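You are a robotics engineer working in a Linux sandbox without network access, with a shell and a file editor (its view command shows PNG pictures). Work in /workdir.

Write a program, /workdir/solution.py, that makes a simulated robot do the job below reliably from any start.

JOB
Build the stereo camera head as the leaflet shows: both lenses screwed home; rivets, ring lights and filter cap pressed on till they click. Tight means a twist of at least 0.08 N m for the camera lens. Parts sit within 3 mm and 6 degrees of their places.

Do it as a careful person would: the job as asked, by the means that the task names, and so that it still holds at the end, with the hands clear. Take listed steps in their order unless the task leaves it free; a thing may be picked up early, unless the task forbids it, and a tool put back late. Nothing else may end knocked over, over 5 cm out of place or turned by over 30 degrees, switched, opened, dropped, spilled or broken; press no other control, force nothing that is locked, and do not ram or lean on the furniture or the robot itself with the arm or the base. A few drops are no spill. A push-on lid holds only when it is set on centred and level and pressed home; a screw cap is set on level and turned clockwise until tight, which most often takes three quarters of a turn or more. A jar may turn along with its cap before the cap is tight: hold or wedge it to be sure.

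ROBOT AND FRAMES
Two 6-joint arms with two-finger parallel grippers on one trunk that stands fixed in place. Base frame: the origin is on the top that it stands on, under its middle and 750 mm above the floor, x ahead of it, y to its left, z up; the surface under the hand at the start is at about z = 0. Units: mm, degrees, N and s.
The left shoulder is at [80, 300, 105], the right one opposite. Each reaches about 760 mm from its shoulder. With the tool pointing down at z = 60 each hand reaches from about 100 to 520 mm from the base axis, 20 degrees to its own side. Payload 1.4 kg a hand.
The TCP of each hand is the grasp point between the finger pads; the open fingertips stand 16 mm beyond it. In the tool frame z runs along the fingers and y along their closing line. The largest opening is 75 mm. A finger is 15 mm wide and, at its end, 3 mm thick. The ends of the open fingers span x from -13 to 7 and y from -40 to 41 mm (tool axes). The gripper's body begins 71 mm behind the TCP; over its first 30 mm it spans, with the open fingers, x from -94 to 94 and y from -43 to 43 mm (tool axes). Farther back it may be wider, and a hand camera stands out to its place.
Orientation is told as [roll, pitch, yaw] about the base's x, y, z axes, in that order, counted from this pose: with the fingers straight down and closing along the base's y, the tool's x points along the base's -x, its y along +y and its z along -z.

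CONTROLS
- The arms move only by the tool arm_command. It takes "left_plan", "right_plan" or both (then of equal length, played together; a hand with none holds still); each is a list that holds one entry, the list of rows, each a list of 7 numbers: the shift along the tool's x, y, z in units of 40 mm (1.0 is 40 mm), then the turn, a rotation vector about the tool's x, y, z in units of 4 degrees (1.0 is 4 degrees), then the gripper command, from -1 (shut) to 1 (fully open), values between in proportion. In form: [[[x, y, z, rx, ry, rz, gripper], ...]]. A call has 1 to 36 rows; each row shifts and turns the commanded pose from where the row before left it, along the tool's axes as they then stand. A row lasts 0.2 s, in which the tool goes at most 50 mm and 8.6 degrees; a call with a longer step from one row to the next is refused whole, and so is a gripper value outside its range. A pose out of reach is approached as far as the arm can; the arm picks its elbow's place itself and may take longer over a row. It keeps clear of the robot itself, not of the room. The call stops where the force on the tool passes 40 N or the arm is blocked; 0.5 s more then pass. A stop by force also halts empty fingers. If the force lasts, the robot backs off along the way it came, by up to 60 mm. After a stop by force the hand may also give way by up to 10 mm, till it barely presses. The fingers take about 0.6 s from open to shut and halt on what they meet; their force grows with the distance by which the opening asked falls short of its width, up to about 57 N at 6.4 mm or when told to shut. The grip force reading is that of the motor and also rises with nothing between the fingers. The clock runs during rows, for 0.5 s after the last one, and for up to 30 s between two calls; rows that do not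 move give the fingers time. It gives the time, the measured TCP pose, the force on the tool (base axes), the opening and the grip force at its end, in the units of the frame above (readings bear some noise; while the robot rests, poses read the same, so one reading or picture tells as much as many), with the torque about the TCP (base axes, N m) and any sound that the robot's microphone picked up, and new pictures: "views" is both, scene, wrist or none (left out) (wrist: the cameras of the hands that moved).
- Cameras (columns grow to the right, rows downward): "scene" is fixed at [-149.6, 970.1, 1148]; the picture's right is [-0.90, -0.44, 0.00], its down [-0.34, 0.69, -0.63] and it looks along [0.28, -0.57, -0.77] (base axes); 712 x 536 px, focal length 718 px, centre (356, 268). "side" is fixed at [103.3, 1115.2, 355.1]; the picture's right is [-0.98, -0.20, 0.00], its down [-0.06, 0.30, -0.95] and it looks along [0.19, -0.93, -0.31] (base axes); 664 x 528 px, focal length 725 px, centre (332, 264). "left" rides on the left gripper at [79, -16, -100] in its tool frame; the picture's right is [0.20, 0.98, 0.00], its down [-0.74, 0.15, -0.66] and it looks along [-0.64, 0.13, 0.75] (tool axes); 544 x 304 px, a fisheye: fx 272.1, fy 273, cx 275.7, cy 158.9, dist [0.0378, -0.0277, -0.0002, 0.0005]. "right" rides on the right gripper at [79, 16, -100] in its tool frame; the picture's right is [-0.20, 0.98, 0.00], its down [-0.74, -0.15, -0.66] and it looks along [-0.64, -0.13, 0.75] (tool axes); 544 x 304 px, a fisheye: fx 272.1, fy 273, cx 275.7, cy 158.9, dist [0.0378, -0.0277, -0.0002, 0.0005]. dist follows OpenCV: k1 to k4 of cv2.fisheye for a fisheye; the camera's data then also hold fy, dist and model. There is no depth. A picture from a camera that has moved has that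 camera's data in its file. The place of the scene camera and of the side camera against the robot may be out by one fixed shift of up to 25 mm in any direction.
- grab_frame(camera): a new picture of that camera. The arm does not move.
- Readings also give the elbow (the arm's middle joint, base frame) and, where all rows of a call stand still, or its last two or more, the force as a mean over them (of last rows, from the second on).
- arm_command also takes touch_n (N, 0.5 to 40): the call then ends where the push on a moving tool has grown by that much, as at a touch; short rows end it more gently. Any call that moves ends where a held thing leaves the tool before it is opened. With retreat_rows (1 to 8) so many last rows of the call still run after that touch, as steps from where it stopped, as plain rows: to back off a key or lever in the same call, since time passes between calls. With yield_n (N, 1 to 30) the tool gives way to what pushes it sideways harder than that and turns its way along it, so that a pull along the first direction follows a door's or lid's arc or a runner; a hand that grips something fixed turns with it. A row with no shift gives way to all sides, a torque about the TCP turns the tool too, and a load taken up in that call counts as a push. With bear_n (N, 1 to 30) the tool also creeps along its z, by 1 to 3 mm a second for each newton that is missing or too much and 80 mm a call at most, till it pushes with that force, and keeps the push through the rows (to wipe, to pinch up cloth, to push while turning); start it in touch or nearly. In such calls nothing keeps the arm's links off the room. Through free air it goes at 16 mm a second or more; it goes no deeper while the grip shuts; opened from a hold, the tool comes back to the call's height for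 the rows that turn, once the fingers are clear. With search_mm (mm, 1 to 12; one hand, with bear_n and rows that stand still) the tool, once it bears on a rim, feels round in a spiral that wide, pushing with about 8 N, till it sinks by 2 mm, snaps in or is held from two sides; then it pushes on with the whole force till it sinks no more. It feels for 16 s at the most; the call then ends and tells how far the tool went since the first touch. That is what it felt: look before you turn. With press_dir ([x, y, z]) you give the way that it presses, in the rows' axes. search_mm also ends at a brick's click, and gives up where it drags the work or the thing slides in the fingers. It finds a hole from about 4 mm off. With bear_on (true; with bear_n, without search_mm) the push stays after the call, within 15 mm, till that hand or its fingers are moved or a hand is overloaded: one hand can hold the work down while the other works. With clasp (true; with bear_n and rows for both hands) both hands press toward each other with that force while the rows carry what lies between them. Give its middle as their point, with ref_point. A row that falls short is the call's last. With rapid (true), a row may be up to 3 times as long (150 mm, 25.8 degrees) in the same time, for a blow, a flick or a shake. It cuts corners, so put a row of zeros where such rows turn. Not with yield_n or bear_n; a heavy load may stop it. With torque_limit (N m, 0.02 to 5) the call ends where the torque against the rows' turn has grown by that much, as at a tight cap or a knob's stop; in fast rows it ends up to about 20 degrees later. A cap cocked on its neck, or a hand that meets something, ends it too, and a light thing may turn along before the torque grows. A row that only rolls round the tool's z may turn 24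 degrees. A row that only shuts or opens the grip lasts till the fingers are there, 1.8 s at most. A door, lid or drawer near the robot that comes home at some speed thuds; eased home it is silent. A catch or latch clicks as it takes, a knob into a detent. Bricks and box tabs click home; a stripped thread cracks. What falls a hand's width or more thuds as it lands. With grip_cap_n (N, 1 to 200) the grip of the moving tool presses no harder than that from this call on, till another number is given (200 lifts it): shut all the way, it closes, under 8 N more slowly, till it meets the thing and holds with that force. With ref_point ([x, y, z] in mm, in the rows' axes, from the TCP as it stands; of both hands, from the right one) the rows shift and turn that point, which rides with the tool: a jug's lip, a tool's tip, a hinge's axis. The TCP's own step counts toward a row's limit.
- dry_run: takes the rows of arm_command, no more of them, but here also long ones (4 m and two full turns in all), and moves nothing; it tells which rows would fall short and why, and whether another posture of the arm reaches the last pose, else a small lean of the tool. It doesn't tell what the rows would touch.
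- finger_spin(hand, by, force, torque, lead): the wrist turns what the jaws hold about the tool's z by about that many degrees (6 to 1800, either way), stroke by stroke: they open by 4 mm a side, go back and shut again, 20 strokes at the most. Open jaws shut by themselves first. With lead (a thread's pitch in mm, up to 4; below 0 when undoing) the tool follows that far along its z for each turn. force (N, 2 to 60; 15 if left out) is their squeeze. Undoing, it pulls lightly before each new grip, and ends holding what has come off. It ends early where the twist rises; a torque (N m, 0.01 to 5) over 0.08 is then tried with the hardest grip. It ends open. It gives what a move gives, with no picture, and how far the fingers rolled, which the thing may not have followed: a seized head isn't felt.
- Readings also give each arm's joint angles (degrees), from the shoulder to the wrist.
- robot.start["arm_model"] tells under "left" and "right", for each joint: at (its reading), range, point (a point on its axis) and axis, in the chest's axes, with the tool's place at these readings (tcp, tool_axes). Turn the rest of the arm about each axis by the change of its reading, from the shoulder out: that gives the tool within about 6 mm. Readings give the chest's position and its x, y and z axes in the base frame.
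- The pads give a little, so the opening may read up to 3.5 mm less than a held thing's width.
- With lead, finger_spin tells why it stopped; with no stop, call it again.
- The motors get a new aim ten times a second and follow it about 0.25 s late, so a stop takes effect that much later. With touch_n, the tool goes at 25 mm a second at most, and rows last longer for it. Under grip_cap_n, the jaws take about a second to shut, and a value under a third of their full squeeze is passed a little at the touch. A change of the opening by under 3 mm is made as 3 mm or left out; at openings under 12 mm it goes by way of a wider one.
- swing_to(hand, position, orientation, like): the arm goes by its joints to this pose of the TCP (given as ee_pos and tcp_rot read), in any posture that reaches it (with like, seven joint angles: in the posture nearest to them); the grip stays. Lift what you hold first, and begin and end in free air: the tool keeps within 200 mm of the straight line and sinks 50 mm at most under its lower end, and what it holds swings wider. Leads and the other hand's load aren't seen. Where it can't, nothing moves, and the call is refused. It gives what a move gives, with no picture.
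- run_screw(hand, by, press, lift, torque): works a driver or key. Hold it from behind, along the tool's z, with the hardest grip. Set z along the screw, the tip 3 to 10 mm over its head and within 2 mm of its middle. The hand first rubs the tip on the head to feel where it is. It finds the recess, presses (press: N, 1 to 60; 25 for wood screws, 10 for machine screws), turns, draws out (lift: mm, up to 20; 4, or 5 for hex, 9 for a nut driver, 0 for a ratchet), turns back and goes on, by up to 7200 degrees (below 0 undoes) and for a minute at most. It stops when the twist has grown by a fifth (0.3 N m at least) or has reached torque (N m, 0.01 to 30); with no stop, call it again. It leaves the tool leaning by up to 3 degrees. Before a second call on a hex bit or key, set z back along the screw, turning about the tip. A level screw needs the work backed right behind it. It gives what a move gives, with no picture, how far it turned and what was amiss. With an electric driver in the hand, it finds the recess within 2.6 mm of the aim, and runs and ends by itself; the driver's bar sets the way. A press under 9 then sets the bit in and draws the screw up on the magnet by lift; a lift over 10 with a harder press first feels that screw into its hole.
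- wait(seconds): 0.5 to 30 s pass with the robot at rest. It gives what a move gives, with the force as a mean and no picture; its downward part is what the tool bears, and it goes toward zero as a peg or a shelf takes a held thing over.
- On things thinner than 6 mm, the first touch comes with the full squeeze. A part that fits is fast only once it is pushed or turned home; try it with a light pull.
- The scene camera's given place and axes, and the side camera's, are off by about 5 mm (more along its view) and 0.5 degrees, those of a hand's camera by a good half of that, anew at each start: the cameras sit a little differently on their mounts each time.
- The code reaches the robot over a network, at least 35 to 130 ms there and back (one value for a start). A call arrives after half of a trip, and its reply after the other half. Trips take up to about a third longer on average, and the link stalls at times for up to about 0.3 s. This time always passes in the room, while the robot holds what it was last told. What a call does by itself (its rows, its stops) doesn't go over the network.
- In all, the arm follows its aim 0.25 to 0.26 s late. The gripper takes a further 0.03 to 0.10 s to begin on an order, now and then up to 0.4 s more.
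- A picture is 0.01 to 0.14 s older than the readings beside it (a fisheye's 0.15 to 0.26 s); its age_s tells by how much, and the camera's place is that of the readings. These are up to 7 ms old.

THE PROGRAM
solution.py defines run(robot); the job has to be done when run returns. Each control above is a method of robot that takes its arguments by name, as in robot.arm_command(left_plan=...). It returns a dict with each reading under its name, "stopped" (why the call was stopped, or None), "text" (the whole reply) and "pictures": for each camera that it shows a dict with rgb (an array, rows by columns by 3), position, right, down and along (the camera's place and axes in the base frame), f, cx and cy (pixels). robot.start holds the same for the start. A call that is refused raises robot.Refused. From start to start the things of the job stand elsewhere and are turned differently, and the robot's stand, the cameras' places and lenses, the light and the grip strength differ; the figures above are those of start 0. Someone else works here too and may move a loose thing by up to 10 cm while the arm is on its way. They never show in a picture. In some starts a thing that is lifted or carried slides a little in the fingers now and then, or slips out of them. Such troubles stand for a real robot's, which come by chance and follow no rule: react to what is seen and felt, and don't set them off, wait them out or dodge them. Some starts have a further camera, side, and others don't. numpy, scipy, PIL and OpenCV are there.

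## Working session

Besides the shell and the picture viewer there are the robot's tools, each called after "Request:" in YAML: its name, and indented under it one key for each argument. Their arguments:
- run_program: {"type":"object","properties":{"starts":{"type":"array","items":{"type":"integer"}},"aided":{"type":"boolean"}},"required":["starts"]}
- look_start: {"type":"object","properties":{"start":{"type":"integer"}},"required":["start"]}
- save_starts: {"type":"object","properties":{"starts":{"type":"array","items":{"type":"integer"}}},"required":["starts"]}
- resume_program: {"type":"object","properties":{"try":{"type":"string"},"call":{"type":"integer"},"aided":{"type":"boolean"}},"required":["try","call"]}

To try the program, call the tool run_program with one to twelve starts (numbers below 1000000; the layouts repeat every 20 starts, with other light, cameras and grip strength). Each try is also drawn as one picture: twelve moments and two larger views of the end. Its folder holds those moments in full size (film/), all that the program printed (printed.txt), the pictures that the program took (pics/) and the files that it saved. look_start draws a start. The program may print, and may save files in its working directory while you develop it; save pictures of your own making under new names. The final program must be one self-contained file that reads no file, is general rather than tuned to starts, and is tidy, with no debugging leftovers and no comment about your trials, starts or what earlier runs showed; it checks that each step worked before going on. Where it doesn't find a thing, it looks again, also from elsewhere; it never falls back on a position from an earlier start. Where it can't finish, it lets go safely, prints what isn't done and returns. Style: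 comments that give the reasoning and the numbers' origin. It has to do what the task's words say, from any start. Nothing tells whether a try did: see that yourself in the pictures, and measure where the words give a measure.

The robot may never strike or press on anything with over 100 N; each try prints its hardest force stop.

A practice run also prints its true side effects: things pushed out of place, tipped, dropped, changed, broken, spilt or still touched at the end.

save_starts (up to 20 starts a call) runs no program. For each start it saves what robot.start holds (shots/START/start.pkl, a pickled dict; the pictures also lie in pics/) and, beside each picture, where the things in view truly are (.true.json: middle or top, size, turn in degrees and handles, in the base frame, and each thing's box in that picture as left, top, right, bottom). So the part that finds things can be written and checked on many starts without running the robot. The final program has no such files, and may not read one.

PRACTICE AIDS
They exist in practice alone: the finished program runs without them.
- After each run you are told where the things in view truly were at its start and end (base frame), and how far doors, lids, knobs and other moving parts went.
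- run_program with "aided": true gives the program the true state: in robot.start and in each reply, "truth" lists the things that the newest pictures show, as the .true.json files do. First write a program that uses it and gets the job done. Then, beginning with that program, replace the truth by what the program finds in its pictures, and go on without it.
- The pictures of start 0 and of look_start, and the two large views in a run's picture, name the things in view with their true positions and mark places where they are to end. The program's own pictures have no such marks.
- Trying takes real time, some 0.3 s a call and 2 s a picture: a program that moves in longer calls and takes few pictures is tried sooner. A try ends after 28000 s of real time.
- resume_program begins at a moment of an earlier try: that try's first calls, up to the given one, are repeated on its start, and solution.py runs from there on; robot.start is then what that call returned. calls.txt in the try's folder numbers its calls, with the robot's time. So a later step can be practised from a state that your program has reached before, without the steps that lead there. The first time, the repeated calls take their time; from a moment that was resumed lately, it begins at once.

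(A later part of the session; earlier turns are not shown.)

```bash
cd /workdir && ls && ls src dev && wc -l src/* && cat build.sh
```

```text
__pycache__
build.sh
dev
exp1.py
exp2.py
exp3.py
exp4.py
exp5.py
exp6.py
explib.py
explib2.py
kin.py
mont.py
pics
runs
shots
solution.py
src
start0
tmp
dev:
c1.py
c2.py
c3.py
c4.py
c5.py
c6.py
common.py
d1.py
d2.py
d3.py
d4.py
d5.py
ed.py
f1.py
f2.py
f3.py
hooks.py
k1.py
k2.py
lg.sh
m1.py
m2.py
m3.py
m4.py
raw.py
sh.py
st.py
t1.py
t2.py
t3.py
t4.py
t5.py
x1.py
x2.py
x3.py
x4.py
x5.py
x6.py
x7.py
x8.py
x9.py
zo.py

src:
a_geom.py
b_shape.py
c_view.py
d_parts.py
e_belief.py
f_arm.py
g_watch.py
h_hands.py
i_job.py
   77 src/a_geom.py
  212 src/b_shape.py
  288 src/c_view.py
   90 src/d_parts.py
   90 src/e_belief.py
  314 src/f_arm.py
  238 src/g_watch.py
  140 src/h_hands.py
  409 src/i_job.py
 1858 total
#!/bin/bash
# usage: build.sh dev extra.py | build.sh final
cd /workdir
if [ "$1" = final ]; then cat src/*.py | grep -v '# DEV$' > solution.py
else cat src/*.py dev/hooks.py $2 > solution.py; fi
python -m py_compile solution.py
```

```bash
cd /workdir && cat src/i_job*
```

```text
# ---------------------------------------------------------------------------------------------
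# The job.
# ---------------------------------------------------------------------------------------------

HOVER = 2.0         # a part waits this far over its hole while its aim is checked
TRIES = 5           # for each step
REACH = 425.0       # how far from its base an arm still gets over a rivet's hole, fingers down
PLATE_Z = WALL_Z + 0.3
FACE_Z = PLATE_Z + PLATE_T
MOUNT_Z = STANDOFF_Z + BOARD_T
MOUNT_TOP = MOUNT_Z + MOUNT_H
POST_Z = 40.0       # where a rivet meets the housing
NOSE_TOP = FLOOR_Z + 40
LENS_Z, LENS_TURNS = 49.1, 3      # a lens runs down 3 mm on a thread of 1 mm pitch
CAP_Z = 46.9
# The last joint's friction alone reads as up to 0.07 N m. The pads slip round a lens at about
# 0.008 N m for each N of squeeze, so a light grip gives twice the 0.08 N m asked for, and no more.
SCREW_GRIP, TIGHT = 22.0, 0.14


class Step:
    """A part and its place. Heights are those of the part's foot over the table.
    seat: gives its pose in the housing when home, and mouth, where to aim it on the way in.
    entry: where it meets its pins or hole, which it must hit to within so many mm at span from its axis.
    ledge: where it may catch once it is guided. stop: how far short of home it waits for its finish."""

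    def __init__(self, kind, seat, entry, within, span=0.0, mouth=None, ledge=None, finish=None, stop=0.0):
        self.kind, self.name, self.seat, self.mouth = kind, kind.name, seat, mouth or seat
        self.entry, self.within, self.span, self.ledge, self.finish, self.stop = entry, within, span, ledge, finish, stop
        self.part, self.turned = None, np.eye(4)
        self.entered = self.fast = self.done = False


class Job(Hands):
    def __init__(self, robot):
        super().__init__(robot)

        def at(x, y, z):
            return lambda: flat(x, y, z)

        def on(step, z):
            return lambda: flat(*step.part.local[:2, 3], z)

        def barrels():      # the mounts have a mm of play on their pins
            a, b = (step.part.local[:2, 3] for step in mounts)
            return flat(*(a + b) / 2, PLATE_Z, math.degrees(math.atan2(a[1] - b[1], a[0] - b[0])))

        def plate_hole(x, y):   # on the side of it that is toward the housing's hole
            def mouth():
                off = min(apply(self.plate.local, [(*c, 0) for c in CORNERS])[:, :2] - [x, y], key=norm)
                return flat(*[x, y] + off * max(1 - 0.2 / norm(off), 0), FACE_Z - SHANK)
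            return mouth

        ends = (LENS_X, -LENS_X)
        boards = [Step(BOARD, at(x, 0, STANDOFF_Z), PIN_Z, 0.8, 16.5) for x in ends]
        mounts = [Step(MOUNT, at(x, 0, MOUNT_Z), PIN_Z, 0.7, 16.5) for x in ends]
        projector = Step(PROJECTOR, at(0, 0, FLOOR_Z), SOCKET_Z, 0.65, 10)
        plate = Step(PLATE, at(0, 0, PLATE_Z), MOUNT_TOP, 0.7, LENS_X, barrels, MOUNT_TOP)
        rivets = [Step(RIVET, at(*c, FACE_Z - SHANK), FACE_Z, 0.5, 0, plate_hole(*c), POST_Z, self.press, 2) for c in CORNERS]
        lenses = [Step(LENS, on(mount, LENS_Z), MOUNT_TOP, 0.5, finish=self.screw, stop=LENS_TURNS) for mount in mounts]
        cap = Step(CAP, on(projector, CAP_Z), NOSE_TOP, 0.5, finish=self.press, stop=2)
        rings = [Step(RING, on(lens, FACE_Z), LENS_Z + 27.3, 0.8, ledge=MOUNT_TOP, finish=self.press, stop=2) for lens in lenses]
        self.begun = False
        self.steps = [*boards, *mounts, projector, plate, *rivets, *lenses, cap, *rings]

    def fitted(self):
        return [step.part for step in self.steps if step.done]

    def loose(self, kind):
        return [t for t in self.all(kind) if t not in self.fitted()]

    # -- getting ready

    def look_round(self):
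        for arm in self.arms:
            for T in self.lookouts(arm)[2:6]:
                arm.travel(T)
                if arm.find_mount():
                    break
            arm.park()
        for arm in self.arms:
            self.survey(arm, self.lookouts(arm)[:6], lambda: False, [kind for kind, _ in KIT])

    def strain(self, T):
        """How far the arms must reach for a housing at T; the one with the rivets also works 40 mm higher."""
        corners = apply(T, [(*c, 0) for c in CORNERS])[:, :2]
        rivets = [t for t in self.loose(RIVET) + self.loose(RING) if t.known]
        high = self.arm_for(rivets[0]) if rivets else None
        return max(np.linalg.norm(corners - arm.base, axis=1).max() - 40 * (arm is not high) for arm in self.arms)

    def place_housing(self):
        """Carry it, by a wall and just off the table, to where both arms reach all of it."""
        housing = self.housing
        if not housing.known:
            self.find(housing)
        arm, start = self.arm_for(housing), housing.pose
        costs = {g: self.grasp_cost(arm, housing, g) / 10 for g in HOUSING.grasps}

        def carry(T, grasp):    # the last joint can't go round, and stops at about 125 degrees
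            a, b = start @ grasp.pose, T @ grasp.pose
            angle = wrap(yaw_of(T) - yaw_of(start))
            twist = arm.twist(a) + angle - arm.bearing(b) + arm.bearing(a)
            return costs[grasp] + 0.1 * abs(angle) + 5 * max(abs(twist) - 100, 0)

        places = [flat(x, y, 0, yaw_of(start) + a) for x in range(160, 241, 10) for y in range(-90, 91, 10)
                  for a in range(-150, 151, 15)]
        goal = self.free_place(housing, places, lambda T: self.strain(T) + min(carry(T, g) for g in costs))
        log('housing goal', goal[:2, 3], yaw_of(goal), self.strain(goal), 'from', start[:2, 3], yaw_of(start), self.strain(start))  # DEV
        if self.strain(start) < self.strain(goal) + 15 and start[0, 3] > goal[0, 3] - 15:
            return
        self.pick(arm, housing, self.best_grasp(arm, housing, lambda g: 10 * carry(goal, g) + self.reach_cost(arm, goal @ g.pose)))
        self.lift(arm, 18)
        # It turns halfway, where it is farthest from the leaflet and the trays.
        halfway = (start[:3, 3] + goal[:3, 3]) / 2
        for T in (frame(halfway, start[:3, :3]), frame(halfway, goal[:3, :3]), goal):
            housing.home = T
            arm.move(raised(T, 18) @ inv(housing.local), 60)
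            self.check_hold(arm, self.observe(arm, housing))
        arm.move(raised(goal, 1) @ inv(housing.local), 20, free=False)
        self.set_down(arm, goal)
        self.watch(arm, housing)
        log('housing at', gap(goal, housing.pose))  # DEV

    def clear_plate(self):
        """If the face plate lies on or over the parts that go in before it, lay it on the table."""
        plate = self.plate
        if not plate.known:
            self.find(plate)
        under = [t for kind in (BOARD, MOUNT, PROJECTOR) for t in self.loose(kind)]
        if all(t.known and outline_gap(plate.pose, PLATE.half, apply(t.pose, t.kind.margin @ np.eye(2, 3))) > 3 for t in under):
            return
        if plate.pose[2, 3] < 2:
            return
        arm, start = self.arm_for(plate), plate.pose
        grasp = self.best_grasp(arm, plate)
        side = np.sign(arm.base[1])
        places = [flat(x, side * y, 0, yaw) for x in range(180, 301, 15) for y in range(100, 361, 15) for yaw in range(0, 360, 30)]
        goal = self.free_place(plate, places, lambda T: abs(arm.twist(T @ grasp.pose)) / 3
                               + abs(norm((T @ grasp.pose)[:2, 3] - arm.base) - 250) / 3
                               + 3 * max(50 - outline_gap(self.housing.pose, HOUSING.half, apply(T, PLATE.spots)), 0))
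        log('plate goal', goal[:2, 3], yaw_of(goal))  # DEV
        self.pick(arm, plate, grasp)
        self.lift(arm, 35)
        arm.travel(raised(goal, 25) @ inv(plate.local))
        plate.home = goal
        self.check_hold(arm, self.observe(arm, plate))
        self.set_down(arm, goal)
        self.watch(arm, plate)
        self.survey(arm, sorted(self.lookouts(arm), key=lambda T: norm(T[:2, 3] - start[:2, 3]))[:4],
                    lambda: all(t.known for t in under), [BOARD, MOUNT, PROJECTOR])

    # -- fitting a part

    def seat(self, step):
        return self.housing.pose @ step.seat() @ step.turned

    def mouth(self, step, z):
        """The pose in which the part is lined up for its way in, at height z."""
        T = self.housing.pose @ step.mouth() @ step.turned
        return raised(T, z - step.mouth()[2, 3])

    def level(self, step):
        """The part's height, measured from the housing."""
        return apply(inv(self.housing.pose), step.part.pose[:3, 3])[2]

    def review(self, arm):
        """Look at the housing, with all that is in it, and at the held part."""
        seen = self.observe(arm, self.housing, arm.held)
        self.check_hold(arm, seen)
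        if seen[self.housing] is False:
            self.lose(self.housing)
            raise Setback("the housing isn't where it was")

    def stir(self):
        """After a touch the housing may have moved a little, and its parts within their play."""
        self.belief.loosen(self.housing, spread(0.4, 0, 0, 0.25))
        for part in self.fitted():
            self.belief.loosen(part, spread(0.35, 0, 0, 0.3 if part.kind.period else 0))

    def bring(self, arm, step):
        """Carry the part over its place, in whichever of its like turns suits the hand best."""
        part = step.part

        def cost(turned):
            T = self.housing.pose @ step.seat() @ turned @ inv(part.local)
            rise = step.entry + HOVER - step.seat()[2, 3]
            return self.awkward(arm, T, part, arm.grasp.width) + self.reach_cost(arm, raised(T, rise))

        step.turned = min((flat(yaw=a) for a in range(0, 360, step.kind.period or 15)), key=cost)
        log('seat cost', cost(step.turned), yaw_of(self.seat(step) @ inv(part.local)))  # DEV
        if cost(step.turned) >= 1000:
            raise Setback(f"the {step.name}'s place is out of reach")
        self.clear_way(arm)
        if step.kind is PLATE:      # first beside the housing, where it doesn't hide it
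            arm.travel(self.mouth(step, step.entry + 22) @ flat(y=np.sign(arm.grasp.pose[1, 3]) * -50) @ inv(part.local))
            self.review(arm)
            arm.move(self.mouth(step, step.entry + 14) @ inv(part.local))
        else:
            arm.travel(self.mouth(step, step.entry + 18) @ inv(part.local))
        self.review(arm)

    def enter(self, arm, step, offset):
        """Line the part up HOVER over its entry and dip it in with the shoulder alone: one moving
        joint keeps its line, six don't. Tells whether it went in."""
        part = step.part
        ends = apply(part.local, [(step.span, 0, 0), (-step.span, 0, 0)])
        for _ in range(3):
            dip = (lever(part.pose[:3, 3] - arm.pose[:3, 3]) @ arm.chain.forward(arm.q)[1])[:3, 1]
            goal = moved(self.mouth(step, step.entry), np.r_[HOVER * dip / dip[2] + offset, 0, 0, 0])
            arm.settle(goal @ inv(part.local), ends, 0.8 * step.within, 3)
            self.review(arm)
            miss = gap(self.mouth(step, step.entry), part.pose)
            aside = norm(miss[:2] - offset[:2] - miss[2] * dip[:2] / dip[2])
            log('hover', aside, miss)  # DEV
            if math.hypot(aside, step.span * math.radians(miss[5])) < step.within and 0.5 < miss[2] < 3.5:
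                break
        q = arm.q.copy()
        arm.play([q - np.eye(6)[1] * k * (miss[2] + 3.5) / dip[2] / 4 for k in range(1, 5)], free=False)
        log('dipped', gap(self.mouth(step, step.entry), part.pose), arm.reply[arm.side + '_mean force'])  # DEV
        return self.level(step) < step.entry - 1.2

    def sink(self, arm, step, z):
        """Lower the part on its seat's axis toward height z. The soft joints make 0.5 N of each mm that it stays short."""
        arm.move(raised(self.seat(step), z - step.seat()[2, 3]) @ inv(step.part.local), 12, free=False)
        log('sunk', z, gap(self.seat(step), step.part.pose), 'level', self.level(step), arm.reply[arm.side + '_mean force'])  # DEV

    def wiggle(self, arm, step):
        """The part is guided, but bears on an edge. Lean on it lightly and push it to and fro, each
        time along another line, until it drops. What guides it is light and slides along."""
        way = gap(step.part.pose, self.seat(step))
        heading = math.degrees(math.atan2(way[1], way[0]))
        for k in range(12):
            if self.level(step) < step.ledge - 1.2:
                break
            arm.push(min(1.6 + 0.2 * k, 3) * turn((0, 0, heading + 160 * k))[:, 0] - 2.0 * UP, 3)
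            log('wiggle', k, gap(self.seat(step), step.part.pose), arm.reply[arm.side + '_mean force'])  # DEV
        arm.push(np.zeros(3), 2)
        self.stir()
        return self.level(step) < step.ledge - 1.2

    def insert(self, arm, step):
        home = step.seat()[2, 3]
        for k in range(7):
            # The pictures may be off by a few tenths of a mm, so later tries go round the aim.
            inside = self.enter(arm, step, 0.5 * (k > 1) * turn((0, 0, 144 * k))[:, 0])
            if step.ledge and (inside or step.ledge == step.entry):
                if step.ledge < step.entry:
                    self.sink(arm, step, step.ledge - 3.5)
                inside = self.level(step) < step.ledge - 1.2 or self.wiggle(arm, step)
            if inside:
                self.sink(arm, step, home + step.stop - 1.5)
                self.stir()
                self.belief.loosen(step.part, spread(0.3, 0.5, 1, 0.5))
                self.review(arm)
                log('seen', gap(self.seat(step), step.part.pose))  # DEV
                if self.level(step) < home + step.stop + 2.5:
                    return
        raise Setback(f"the {step.name} won't go in")

    def press(self, arm, step):
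        """Push straight down, harder and harder, until it clicks. From about 25 N on a part slides in the fingers."""
        for newtons in range(8, 29, 4):
            if not arm.snapped:
                T = raised(self.seat(step), self.level(step) - step.seat()[2, 3]) @ inv(step.part.local)
                arm.play([arm.joints(T, arm.q)] * 4, free=False, force=-newtons * UP)
                log('bear', newtons, gap(self.seat(step), step.part.pose), arm.reply[arm.side + '_mean force'])  # DEV
        return arm.snapped

    def screw(self, arm, step):
        """Turn the lens clockwise, stroke by stroke, until the pads slip round it with enough twist."""
        start, axis = arm.pose, frame(step.part.pose[:3, 3])

        def pose(angle):
            return axis @ flat(yaw=angle) @ inv(axis) @ start

        def roll(begin, end, **options):
            path = [arm.q]
            for angle in np.linspace(begin, end, math.ceil(abs(end - begin) / 7.5) + 1)[1:]:
                path.append(arm.joints(pose(angle), path[-1]))
            arm.play(path[1:], free=False, **options)
            return arm.reply[arm.side + "_ft_torque"][2]

        def limit(step):    # as far as the joints allow, with the last one at most 80 degrees off its middle
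            angle = 0
            while np.sign(step) * (arm.twist(start) + angle) < 80 and arm.room(pose(angle + step)) > 3:
                angle += step
            return angle

        first, last = limit(5), limit(-5)
        if first - last < 40:
            raise Setback("there is no room to turn the lens")
        angle, turned, tight, squeeze = 0, 0, 0, SCREW_GRIP
        while turned < 360 * (LENS_TURNS + 3):
            if angle - last > 25:
                arm.grip(0, squeeze)
                twist = roll(angle, last, force=-4 * UP)
                angle, turned = last, turned + angle - last
                log('stroke', turned, twist, squeeze, arm.width, arm.reply[arm.side + '_gripper_force'], arm.pose[2, 3] - start[2, 3])  # DEV
                # Two strokes must agree: one reading alone may come from a joint that stuck.
                tight = tight + 1 if twist > TIGHT and turned >= 360 * LENS_TURNS else 0
                if tight == 2:
                    return True
                if not tight and turned > 360 * LENS_TURNS + 90:
                    squeeze = min(squeeze + 4, 36)
                arm.push(np.zeros(3), 2)
            arm.grip(arm.grasp.width + 8)
            back = last + 30 if tight else first
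            roll(angle, back)
            angle = back
        return False

    def inspect(self, arm, step):
        """See that the part sits right, and from now on count it as one with the housing."""
        part, seat = step.part, step.seat() @ step.turned
        seen = self.observe(arm, self.housing, part)[part]
        miss = gap(seat, part.local)
        right = seen and norm(miss[:3]) < 2.5 and norm(miss[3:5]) < 4
        log('PLACED', step.name, seen, miss, part.local[2, 3])  # DEV
        if not step.fast and not (right and not step.finish):
            if not seen:
                self.lose(part)
            step.entered = bool(step.finish and seen and norm(miss[:2]) < 2.5 and miss[2] < step.stop + 2.5)
            raise Setback(f"the {step.name} doesn't sit right")
        pose = moved(seat, miss * [1, 1, 0, 0, 0, 1] * bool(right))
        self.hand_over(part, self.housing, spread(0.4, 0.1, 0.1, 0.4 if part.kind.period else 0.01), self.housing.pose @ pose)
        step.done = part.seated = True

    def fit(self, step):
        if not self.housing.known:
            self.regain_housing()
        # A part that went astray in an earlier try comes first: it may be in the way.
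        part = step.part = step.part or min(self.loose(step.kind), key=lambda t: (not t.known, t.pose[0, 3]))
        if not part.known:
            step.entered = False
            self.find(part)
        arm = part.arm if part.holder else self.arm_for(part)
        if not step.fast:
            if arm.held is not part:
                self.pick(arm, part, self.best_grasp(arm, part))
                arm.snapped = False
                if not step.entered:
                    self.lift(arm, 30)
                    log('in hand', inv(part.local)[:3, 3], tilt_of(part.pose))  # DEV
            if not step.entered:
                self.bring(arm, step)
                checkpoint(self, 'over')  # DEV
                self.insert(arm, step)
                step.entered = True
            try:
                step.fast = bool(step.finish and step.finish(arm, step))
            finally:    # what may be fast is never lifted again
                short = 0 if step.fast or not step.finish else step.stop
                self.let_go(arm, self.housing, raised(self.seat(step), short))
        self.inspect(arm, step)

    def regain_housing(self):
        self.find(self.housing)
        if self.strain(self.housing.pose) > REACH and not self.plate.seated:
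            for arm in self.arms:
                self.put_back(arm)
            self.place_housing()

    def put_back(self, arm):
        part = arm.held
        if part:
            if part.kind is not HOUSING:
                arm.travel(raised(part.home, 25) @ inv(part.local))
            self.set_down(arm, part.home)
            if not part.known:
                self.lose(part)

    def recover(self):
        """After a setback: see what the hands still hold, and get clear. A part that is held well stays in the hand."""
        for arm in self.arms:
            part = arm.held
            if part and not self.holding(arm):
                arm.held, arm.force = None, np.zeros(3)
                self.lose(part)
            elif part and (not part.known or part.kind is HOUSING or not self.begun):
                self.put_back(arm)
            if not arm.parked:
                arm.play(arm.rise(), free=False, force=np.zeros(3))

    def attempt(self, action, *arguments):
        for left in reversed(range(TRIES)):
            try:
                if left < TRIES - 1:
                    self.recover()
                return action(*arguments)
            except Setback as why:
                log('SETBACK', why)  # DEV
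                if not left:
                    raise

    def prepare(self):
        self.attempt(self.look_round)
        self.attempt(self.place_housing)
        self.attempt(self.clear_plate)

    def assemble(self):
        self.begun = True
        for step in self.steps:
            if not step.done:
                checkpoint(self, 'before')  # DEV
                self.attempt(self.fit, step)
        for arm in self.arms:
            arm.park()
```

```bash
cd /workdir && cat src/a_geom.py src/d_parts.py src/e_belief.py src/h_hands.py
```

```text
import copy
import math

import cv2
import numpy as np
from scipy.spatial.transform import Rotation

# ---------------------------------------------------------------------------------------------
# Poses are 4 x 4 matrices in mm. A "twist" is a shift in mm and a turn in degrees.
# ---------------------------------------------------------------------------------------------

FINGERS_DOWN = np.diag([-1.0, 1.0, -1.0])   # the tool's axes at roll = pitch = yaw = 0
UP = np.array([0.0, 0.0, 1.0])


def turn(vector):
    """Rotation matrix of a rotation vector in degrees."""
    return cv2.Rodrigues(np.radians(np.asarray(vector, float)))[0]


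def turn_of(R):
    """Rotation vector in degrees of a rotation matrix."""
    return np.degrees(Rotation.from_matrix(R).as_rotvec())


def frame(p=(0, 0, 0), R=np.eye(3)):
    T = np.eye(4)
    T[:3, :3], T[:3, 3] = R, p
    return T


def flat(x=0.0, y=0.0, z=0.0, yaw=0.0):
    return frame((x, y, z), turn((0, 0, yaw)))


def inv(T):
    return frame(-T[:3, :3].T @ T[:3, 3], T[:3, :3].T)


def apply(T, points):
    return np.asarray(points, float) @ T[:3, :3].T + T[:3, 3]


def moved(T, twist):
    """T shifted along and turned about the outer frame's axes, round its own origin."""
    return frame(T[:3, 3] + twist[:3], turn(twist[3:]) @ T[:3, :3])


def gap(A, B):
    """The twist that takes A to B."""
    return np.r_[B[:3, 3] - A[:3, 3], turn_of(B[:3, :3] @ A[:3, :3].T)]


def raised(T, dz):
    return frame(T[:3, 3] + dz * UP, T[:3, :3])


def wrap(angle, period=360.0):
    return (angle + period / 2) % period - period / 2


def yaw_of(T):
    """Heading of a thing or of the tool; the y axis serves for both."""
    return math.degrees(math.atan2(-T[0, 1], T[1, 1]))


def tilt_of(T):
    return math.degrees(math.acos(np.clip(T[2, 2], -1, 1)))


def norm(v):
    return float(np.linalg.norm(v))


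def tool_down(p, yaw, pitch=0.0):
    """Tool pose with the fingers down; a pitch below 0 swings them away from the camera."""
    return frame(p, turn((0, 0, yaw)) @ turn((0, pitch, 0)) @ FINGERS_DOWN)


# ---------------------------------------------------------------------------------------------
# The kit, measured in close pictures. Each part's origin is the middle of its underside.
# ---------------------------------------------------------------------------------------------

CORNERS = [(a * 90.6, b * 32.5) for a, b in ((1, 1), (-1, -1), (1, -1), (-1, 1))]     # of the rivets, crosswise
LENS_X = 50.0           # either lens's axis; the pins stand 16.5 mm to both sides of it
FLOOR_Z, SOCKET_Z, STANDOFF_Z, PIN_Z, WALL_Z = 18.3, 25.9, 26.1, 39.9, 42.0
BOARD_T, MOUNT_H, PLATE_T, PROJECTOR_H, LENS_H, SHANK, THREAD = 2.45, 26.0, 3.5, 42.0, 32.0, 16.0, 7.0


class Grasp:
    """The tool's pose in a part's frame, the width that the fingers close on, and a cost for second choices."""

    def __init__(self, point, heading, width, cost=0.0):
        self.pose, self.width, self.cost = tool_down(point, heading), width, cost


class Kind:
    """A sort of thing. colours: the first is its own, the others may show on it too.
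    period: the turn after which it looks the same (0: round). rest: the height at which it is laid out.
    socket: how much of it then stands in a socket of the tray."""

    def __init__(self, name, prisms, colours, size, period, rest, grips, socket=0.0):
        self.name, self.body, self.colours, self.size = name, Body(prisms), colours.split(), size
        self.socket, self.stowed = socket, Body([prism for prism in prisms if prism.top > socket])
        self.period, self.rest = period, rest
        self.grasps = [Grasp(point, heading + a, *more) for point, heading, *more in grips
                       for a in range(0, 360, 180 if period else 20)]
        self.height = max(prism.top for prism in prisms)
        rims = np.concatenate([p[:, 1] for prism in prisms for p, _ in prism.outline.rim(0)])[:, :2]
        self.half = np.abs(rims).max(0)
        # Spots lie on its top faces; the margin runs round it and through its large holes.
        grid = np.stack(np.meshgrid(*[np.linspace(-0.85, 0.85, 7)] * 2), -1).reshape(-1, 2) * self.half
        tops = np.max([prism.top * prism.holds(np.c_[grid, np.full(len(grid), prism.top - 0.01)]) for prism in prisms], 0)
        self.spots = np.c_[grid, tops][tops > 0]
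        a = np.arange(16) * np.pi / 8
        around = np.c_[np.cos(a), np.sin(a)]
        around /= np.abs(around).max(1, keepdims=True) if period else 1
        self.margin = np.array([*(around * (self.half + 4 + 0.06 * size))]
                               + [hole.c for hole in prisms[0].holes for _ in range(3) if hole.r > 10])


def pin_holes():
    return [Circle(5.2, x, 0) for x in (16.5, -16.5)]


HOUSING = Kind(
    "housing",
    [Prism(Rectangle(200, 86), 0, FLOOR_Z), Prism(Rectangle(200, 86), FLOOR_Z, WALL_Z, [Rectangle(194.6, 80.6)]),
     Prism(Rectangle(27, 27), FLOOR_Z, SOCKET_Z, [Rectangle(21.5, 21.5)])]
    + [Prism(Rectangle(15, 15, np.sign(x) * 89.8, np.sign(y) * 32.8), FLOOR_Z, WALL_Z - 0.05, [Circle(6.5, x, y)])
       for x, y in CORNERS]
    + [Prism(Circle(diameter, side * LENS_X + x, 0), foot, top) for side in (1, -1) for x in (16.5, -16.5)
       for diameter, foot, top in ((8.55, FLOOR_Z, STANDOFF_Z), (3.0, STANDOFF_Z, PIN_Z))],
    "slate black brass green", size=120, period=180, rest=0, grips=[((0, y, 41), 0, 2.7) for y in (41.6, -41.6)])
# Boards and mounts are best held by their ends: a pin that meets one then can't swing it in the fingers.
BOARD = Kind(
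    "sensor board",
    [Prism(Rectangle(44, 36), 0, BOARD_T, pin_holes()), Prism(Rectangle(10, 8), BOARD_T, BOARD_T + 0.15)],
    "green", size=44, period=180, rest=16, grips=[((0, 0, 12), 90, 44), ((0, 0, 12), 0, 36, 120)])
MOUNT = Kind(
    "lens mount",
    [Prism(Rectangle(42, 30), 0, 11.7, pin_holes() + [Circle(16.4)]), Prism(Circle(27), 11.7, MOUNT_H, [Circle(16.4)])],
    "black", size=42, period=180, rest=4, grips=[((0, 0, 18.5), 90, 42), ((0, 0, 18.5), 0, 30, 120)])
PROJECTOR = Kind(
    "dot projector",
    [Prism(Rectangle(20, 20), 0, 21.3), Prism(Circle(13.7), 21.3, 40), Prism(Circle(8.8), 40, PROJECTOR_H)],
    "brass black orange", size=28, period=90, rest=4, grips=[((0, 0, 26.5), a, 20) for a in (0, 90)])
PLATE = Kind(
    "face plate",
    [Prism(Rectangle(200, 86), 0, PLATE_T, [Circle(28.4, LENS_X, 0), Circle(28.4, -LENS_X, 0), Circle(15.3)]
           + [Circle(7.15, x, y) for x, y in CORNERS])]
    + [Prism(Rectangle(44, 5.6, 0, y), PLATE_T, 19.1) for y in (40.1, -40.1)],
    "pale", size=120, period=180, rest=18, grips=[((0, y, 22), 0, 5.6) for y in (40.1, -40.1)])
# A rivet's socket is as wide as its head, so the fingertips stay 4 mm over it.
RIVET = Kind(
    "rivet", [Prism(Circle(14.8), SHANK, 29), Prism(Circle(6), 0.3, SHANK)],
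    "orange", size=16, period=0, rest=6, grips=[((0, 0, 36), 0, 14.8)], socket=SHANK)
LENS = Kind(
    "lens", [Prism(Circle(26.3), THREAD, 27.3), Prism(Circle(23.5), 27.3, LENS_H - 0.2),
             Prism(Circle(18.4), LENS_H - 0.2, LENS_H), Prism(Circle(16), 0, THREAD)],
    "glass grey black", size=26, period=0, rest=6, grips=[((0, 0, 28), 0, 26.3)], socket=THREAD)
CAP = Kind(
    "filter cap", [Prism(Circle(22.5), 0, 14.7)],
    "purple", size=24, period=0, rest=4, grips=[((0, 0, 19), 0, 22.5)])
RING = Kind(
    "ring light", [Prism(Circle(48), 0, 11.8, [Circle(28.5)])],
    "pale", size=48, period=0, rest=4, grips=[((0, 0, 18.5), 0, 48)])


# ---------------------------------------------------------------------------------------------
# What is believed of the room: one Kalman filter holds the poses of the things and the errors
# of the arms' readings. Every fit of a thing in a hand camera's picture corrects both.
# ---------------------------------------------------------------------------------------------

class Thing:
    """A part. local is its pose in the room, or in the frame of the tool or housing that holds it."""

    def __init__(self, kind):
        self.kind, self.body, self.local, self.holder, self.slot = kind, kind.stowed, np.eye(4), None, None
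        self.known = False      # whether it is taken to be at that pose
        self.seated = False     # whether it sits in its place in the housing
        self.last_seen = None   # where, before it went missing
        self.home = None        # where to put it back
        self.arm = None         # the arm that has handled it
        self.failed = []        # grasps that didn't work

    @property
    def pose(self):
        return self.holder.pose @ self.local if self.holder else self.local

    def correct(self, twist):
        self.local = moved(self.local, twist)


def lever(offset):
    """Turns a twist about one point into the twist about another that lies at this offset."""
    x, y, z = np.radians(offset)
    A = np.eye(6)
    A[:3, 3:] = [[0, z, -y], [-z, 0, x], [y, -x, 0]]
    return A


def both(R):
    """Turns the axes of a twist."""
    return np.kron(np.eye(2), R)


class Belief:
    def __init__(self):
        self.members, self.covariance = [], np.zeros((0, 0))

    def reset(self, member, doubt):
        """Know this much of an arm or a thing, and nothing of its ties to the others."""
        if member.slot is None:
            member.slot = slice(len(self.covariance), len(self.covariance) + len(doubt))
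            self.members.append(member)
            self.covariance = np.pad(self.covariance, (0, len(doubt)))
        self.covariance[member.slot], self.covariance[:, member.slot] = 0, 0
        self.loosen(member, doubt)

    def loosen(self, member, doubt):
        self.covariance[member.slot, member.slot] += doubt

    def fade(self, member, keep, doubt):
        """Keep only a share of what is known; the rest falls back to the given doubt."""
        self.covariance[member.slot] *= keep[:, None]
        self.covariance[:, member.slot] *= keep
        self.loosen(member, doubt * (1 - keep ** 2))

    def link(self, arm, thing):
        """How the thing's pose, as the arm's camera sees it, hangs on the filter's state."""
        H = np.zeros((6, len(self.covariance)))
        H[:, thing.slot] = both(thing.holder.pose[:3, :3]) if thing.holder else np.eye(6)
        if isinstance(thing.holder, Thing):
            H[:, thing.holder.slot] = lever(thing.pose[:3, 3] - thing.holder.pose[:3, 3])
        if thing.holder is not arm:
            H[:, arm.slot] = -lever(thing.pose[:3, 3] - arm.pose[:3, 3]) @ arm.error_slopes()
        return H

    def doubt(self, arm, thing):
        H = self.link(arm, thing)
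        return H @ self.covariance @ H.T + spread(0.1, 0.1, 0.05, 0.05)

    def learn(self, arm, thing, fit):
        # However many edges agree, blur and the model's own faults leave 0.1 mm, and a quarter
        # of a pixel in the apparent size, which tells the distance and the tilt.
        sight = fit.pose[:3, 3] - arm.camera[:3, 3]
        slant = 0.1 + 10 / thing.kind.size
        floor = spread(0.1, 0.1, slant, slant)
        floor[:3, :3] += np.outer(sight, sight) * (0.25 * norm(sight) / (272 * thing.kind.size)) ** 2
        H, P = self.link(arm, thing), self.covariance
        gain = P @ H.T @ np.linalg.inv(np.eye(6) + fit.information @ (H @ P @ H.T + floor))
        change = gain @ (fit.information @ gap(thing.pose, fit.pose) + fit.pull)
        P = P - gain @ fit.information @ H @ P
        self.covariance = (P + P.T) / 2
        for member in self.members:
            member.correct(change[member.slot])


# ---------------------------------------------------------------------------------------------
# Picking things up and setting them down.
# ---------------------------------------------------------------------------------------------

HAND = np.array([(x, y, -86) for x in (-94, 0, 100) for y in (-43, 43)])    # outline of body and camera
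PLAY = 14.0         # how much wider than a part the fingers open
HOUSING_N = 9.6     # its weight, as the arm reads it


def outline_gap(T, half, points):
    """How far the nearest point lies outside a rectangle with these half sides at pose T."""
    outside = np.maximum(np.abs(apply(inv(T), points)[:, :2]) - half, 0)
    return np.linalg.norm(outside, axis=1).min(initial=1e3)


class Hands(Bench):
    def arm_for(self, thing):
        return min(self.arms, key=lambda arm: norm(arm.base - thing.pose[:2, 3]))

    def awkward(self, arm, T, thing, width):
        """What it costs to have the tool at T, its fingers round this width of the thing and then open."""
        hand = apply(T, HAND)
        cost = abs(arm.twist(T)) / 2
        cost += 5 * max(70 - outline_gap(T, HAND[-1, :2], self.feet + T[2, 3] * UP), 0)
        cost += np.max((hand[:, 0] - STAND_X - 60) * (np.abs(hand[:, 1]) < STAND_Y), initial=0)
        fingers = apply(T, np.r_[Fingers(width + PLAY, 1.5).points(), Fingers(width, 1.5).points()])
        for other in self.near(T[:3, 3], 60):
            if other is not thing and other.holder is not arm:
                local = apply(inv(other.pose), fingers)
                cost += 20 * np.any([prism.holds(local) for prism in other.body.prisms], axis=0).sum()
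        return cost

    def reach_cost(self, arm, T):
        """Over T there must be room for a run-up; from 1000 on it can't be."""
        room = min(arm.room(T), arm.room(raised(T, 14)))
        return 1000 if room < 0.5 else 15 * max(5 - room, 0)

    def grasp_cost(self, arm, thing, grasp):
        """Something unseen may be in the way of a grasp, so its like is put last once it has failed."""
        T = thing.pose @ grasp.pose
        failures = sum(norm(g.pose[:3, 3] - grasp.pose[:3, 3]) < 10 and abs(g.pose[:3, 1] @ grasp.pose[:3, 1]) > 0.8
                       for g in thing.failed)
        return grasp.cost + 200 * failures + self.awkward(arm, T, thing, grasp.width) + self.reach_cost(arm, T)

    def best_grasp(self, arm, thing, also=lambda grasp: 0):
        grasp = min(thing.kind.grasps, key=lambda g: self.grasp_cost(arm, thing, g) + also(g))
        log('grasp', thing.kind.name, self.grasp_cost(arm, thing, grasp), also(grasp), yaw_of(thing.pose @ grasp.pose), tilt_of(thing.pose))  # DEV
        if self.reach_cost(arm, thing.pose @ grasp.pose) >= 1000:
            raise Setback(f"the {thing.kind.name} is out of reach")
        return grasp

    def watch(self, arm, thing):
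        """Look at a thing that the hand is going for, with its neighbours as landmarks."""
        neighbours = [t for t in self.near(thing.pose[:3, 3], 90) if not isinstance(t.holder, Arm)]
        if not self.observe(arm, thing, *neighbours)[thing]:
            self.lose(thing)
            raise Setback(f"the {thing.kind.name} isn't where it was")

    def holding(self, arm):
        """The pads give by up to 3.5 mm."""
        return arm.held is not None and max(arm.grasp.width - 4.5, 1) < arm.width < arm.grasp.width + 3

    def pick(self, arm, thing, grasp):
        self.clear_way(arm)
        arm.opening, arm.grasp = min(grasp.width + PLAY, WIDEST), grasp
        thing.failed.append(grasp)
        arm.travel(raised(thing.pose @ grasp.pose, 48))
        self.watch(arm, thing)
        for _ in range(3):      # the fingertips are still over it here
            arm.move(arm.leaning(raised(thing.pose @ grasp.pose, 22)))
            self.watch(arm, thing)
            if norm(gap(thing.pose @ grasp.pose, arm.pose)[:2]) < PLAY / 3:
                break
        for _ in range(3):
            arm.settle(thing.pose @ grasp.pose, [(0, 0, 12)], 0.8, 2)
            self.watch(arm, thing)
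            miss = gap(thing.pose @ grasp.pose, arm.pose)[:3]
            log('at grasp', gap(np.eye(4), inv(thing.pose @ grasp.pose) @ arm.pose))  # DEV
            if not 1.6 < norm(miss) < 6:
                break
        if norm(miss[:2]) > 3 or abs(miss[2]) > 4:
            raise Setback(f"the fingers don't get round the {thing.kind.name}")
        doubt = self.belief.doubt(arm, thing)
        arm.grip(0)
        log('gripped', arm.width, arm.reply[arm.side + '_gripper_force'])  # DEV
        arm.held = thing
        if not self.holding(arm):
            arm.held = None
            arm.grip(grasp.width + PLAY)
            raise Setback(f"the fingers missed the {thing.kind.name}")
        thing.failed.remove(grasp)
        thing.home, thing.arm = thing.home if thing.holder else thing.pose, arm
        self.hand_over(thing, arm, doubt + spread(0.7, 0.5, 1.0, 1.5 if thing.kind.period else 0.01))

    def lift(self, arm, height):
        part = arm.held
        path = arm.line(raised(arm.pose, 14), 40)   # out of its socket before the tool may lean
        path += arm.line(arm.leaning(raised(arm.pose, height)), 60, path[-1])
        arm.play(path, force=HOUSING_N * UP * (part.kind is HOUSING))
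        part.body = part.kind.body
        self.belief.loosen(part, spread(0.5, 0.5, 1, 0.5))
        self.check_hold(arm, self.observe(arm, part))

    def check_hold(self, arm, seen):
        if not self.holding(arm):
            raise Setback(f"the {arm.held.kind.name} has slipped out of the fingers")
        if seen[arm.held] is False:
            arm.held.known = False
            raise Setback(f"the {arm.held.kind.name} has slid in the fingers")

    def let_go(self, arm, holder=None, pose=None):
        """Take the strain off the joints, open, and draw the fingers up and clear."""
        part = arm.held
        arm.push(np.zeros(3), 3)
        arm.grip(arm.grasp.width + 10)
        arm.held, part.body = None, part.kind.stowed
        loose = holder is None
        self.hand_over(part, holder, spread(1.5 if loose else 0.6, 0.4, 0.5, 1.5 if part.kind.period else 0.01), pose)
        path = arm.line(raised(arm.pose, 12), 60)
        arm.play(path + arm.line(arm.leaning(raised(arm.pose, 28)), 80, path[-1]), free=False)

    def set_down(self, arm, T):
        """Lower the held thing to its pose T on the table or in the tray."""
        part = arm.held
        arm.move(raised(T, -1) @ inv(part.local), 25, free=False)
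        self.let_go(arm, None, frame((*part.pose[:2, 3], T[2, 3]), T[:3, :3]))

    def free_place(self, thing, candidates, cost):
        """The cheapest pose for a long thing on the bare table that leaves room for the fingers."""
        blocked = [self.ground.blocked()] + [apply(t.pose, t.kind.spots / [0.85, 0.85, 1]) for t in self.things
                                             if t.known and t is not thing and t.holder is None]
        blocked, half = np.concatenate(blocked), thing.kind.half

        def total(T):
            corners = apply(T, [(a * half[0], b * half[1], 0) for a in (1, -1) for b in (1, -1)])
            return (cost(T) + 30 * max(18 - outline_gap(T, half, blocked), 0)
                    + 10 * max(118 - outline_gap(T, half, self.feet), 0) + 10 * max(corners[:, 0].max() - STAND_X, 0))
        return min(candidates, key=total)
```

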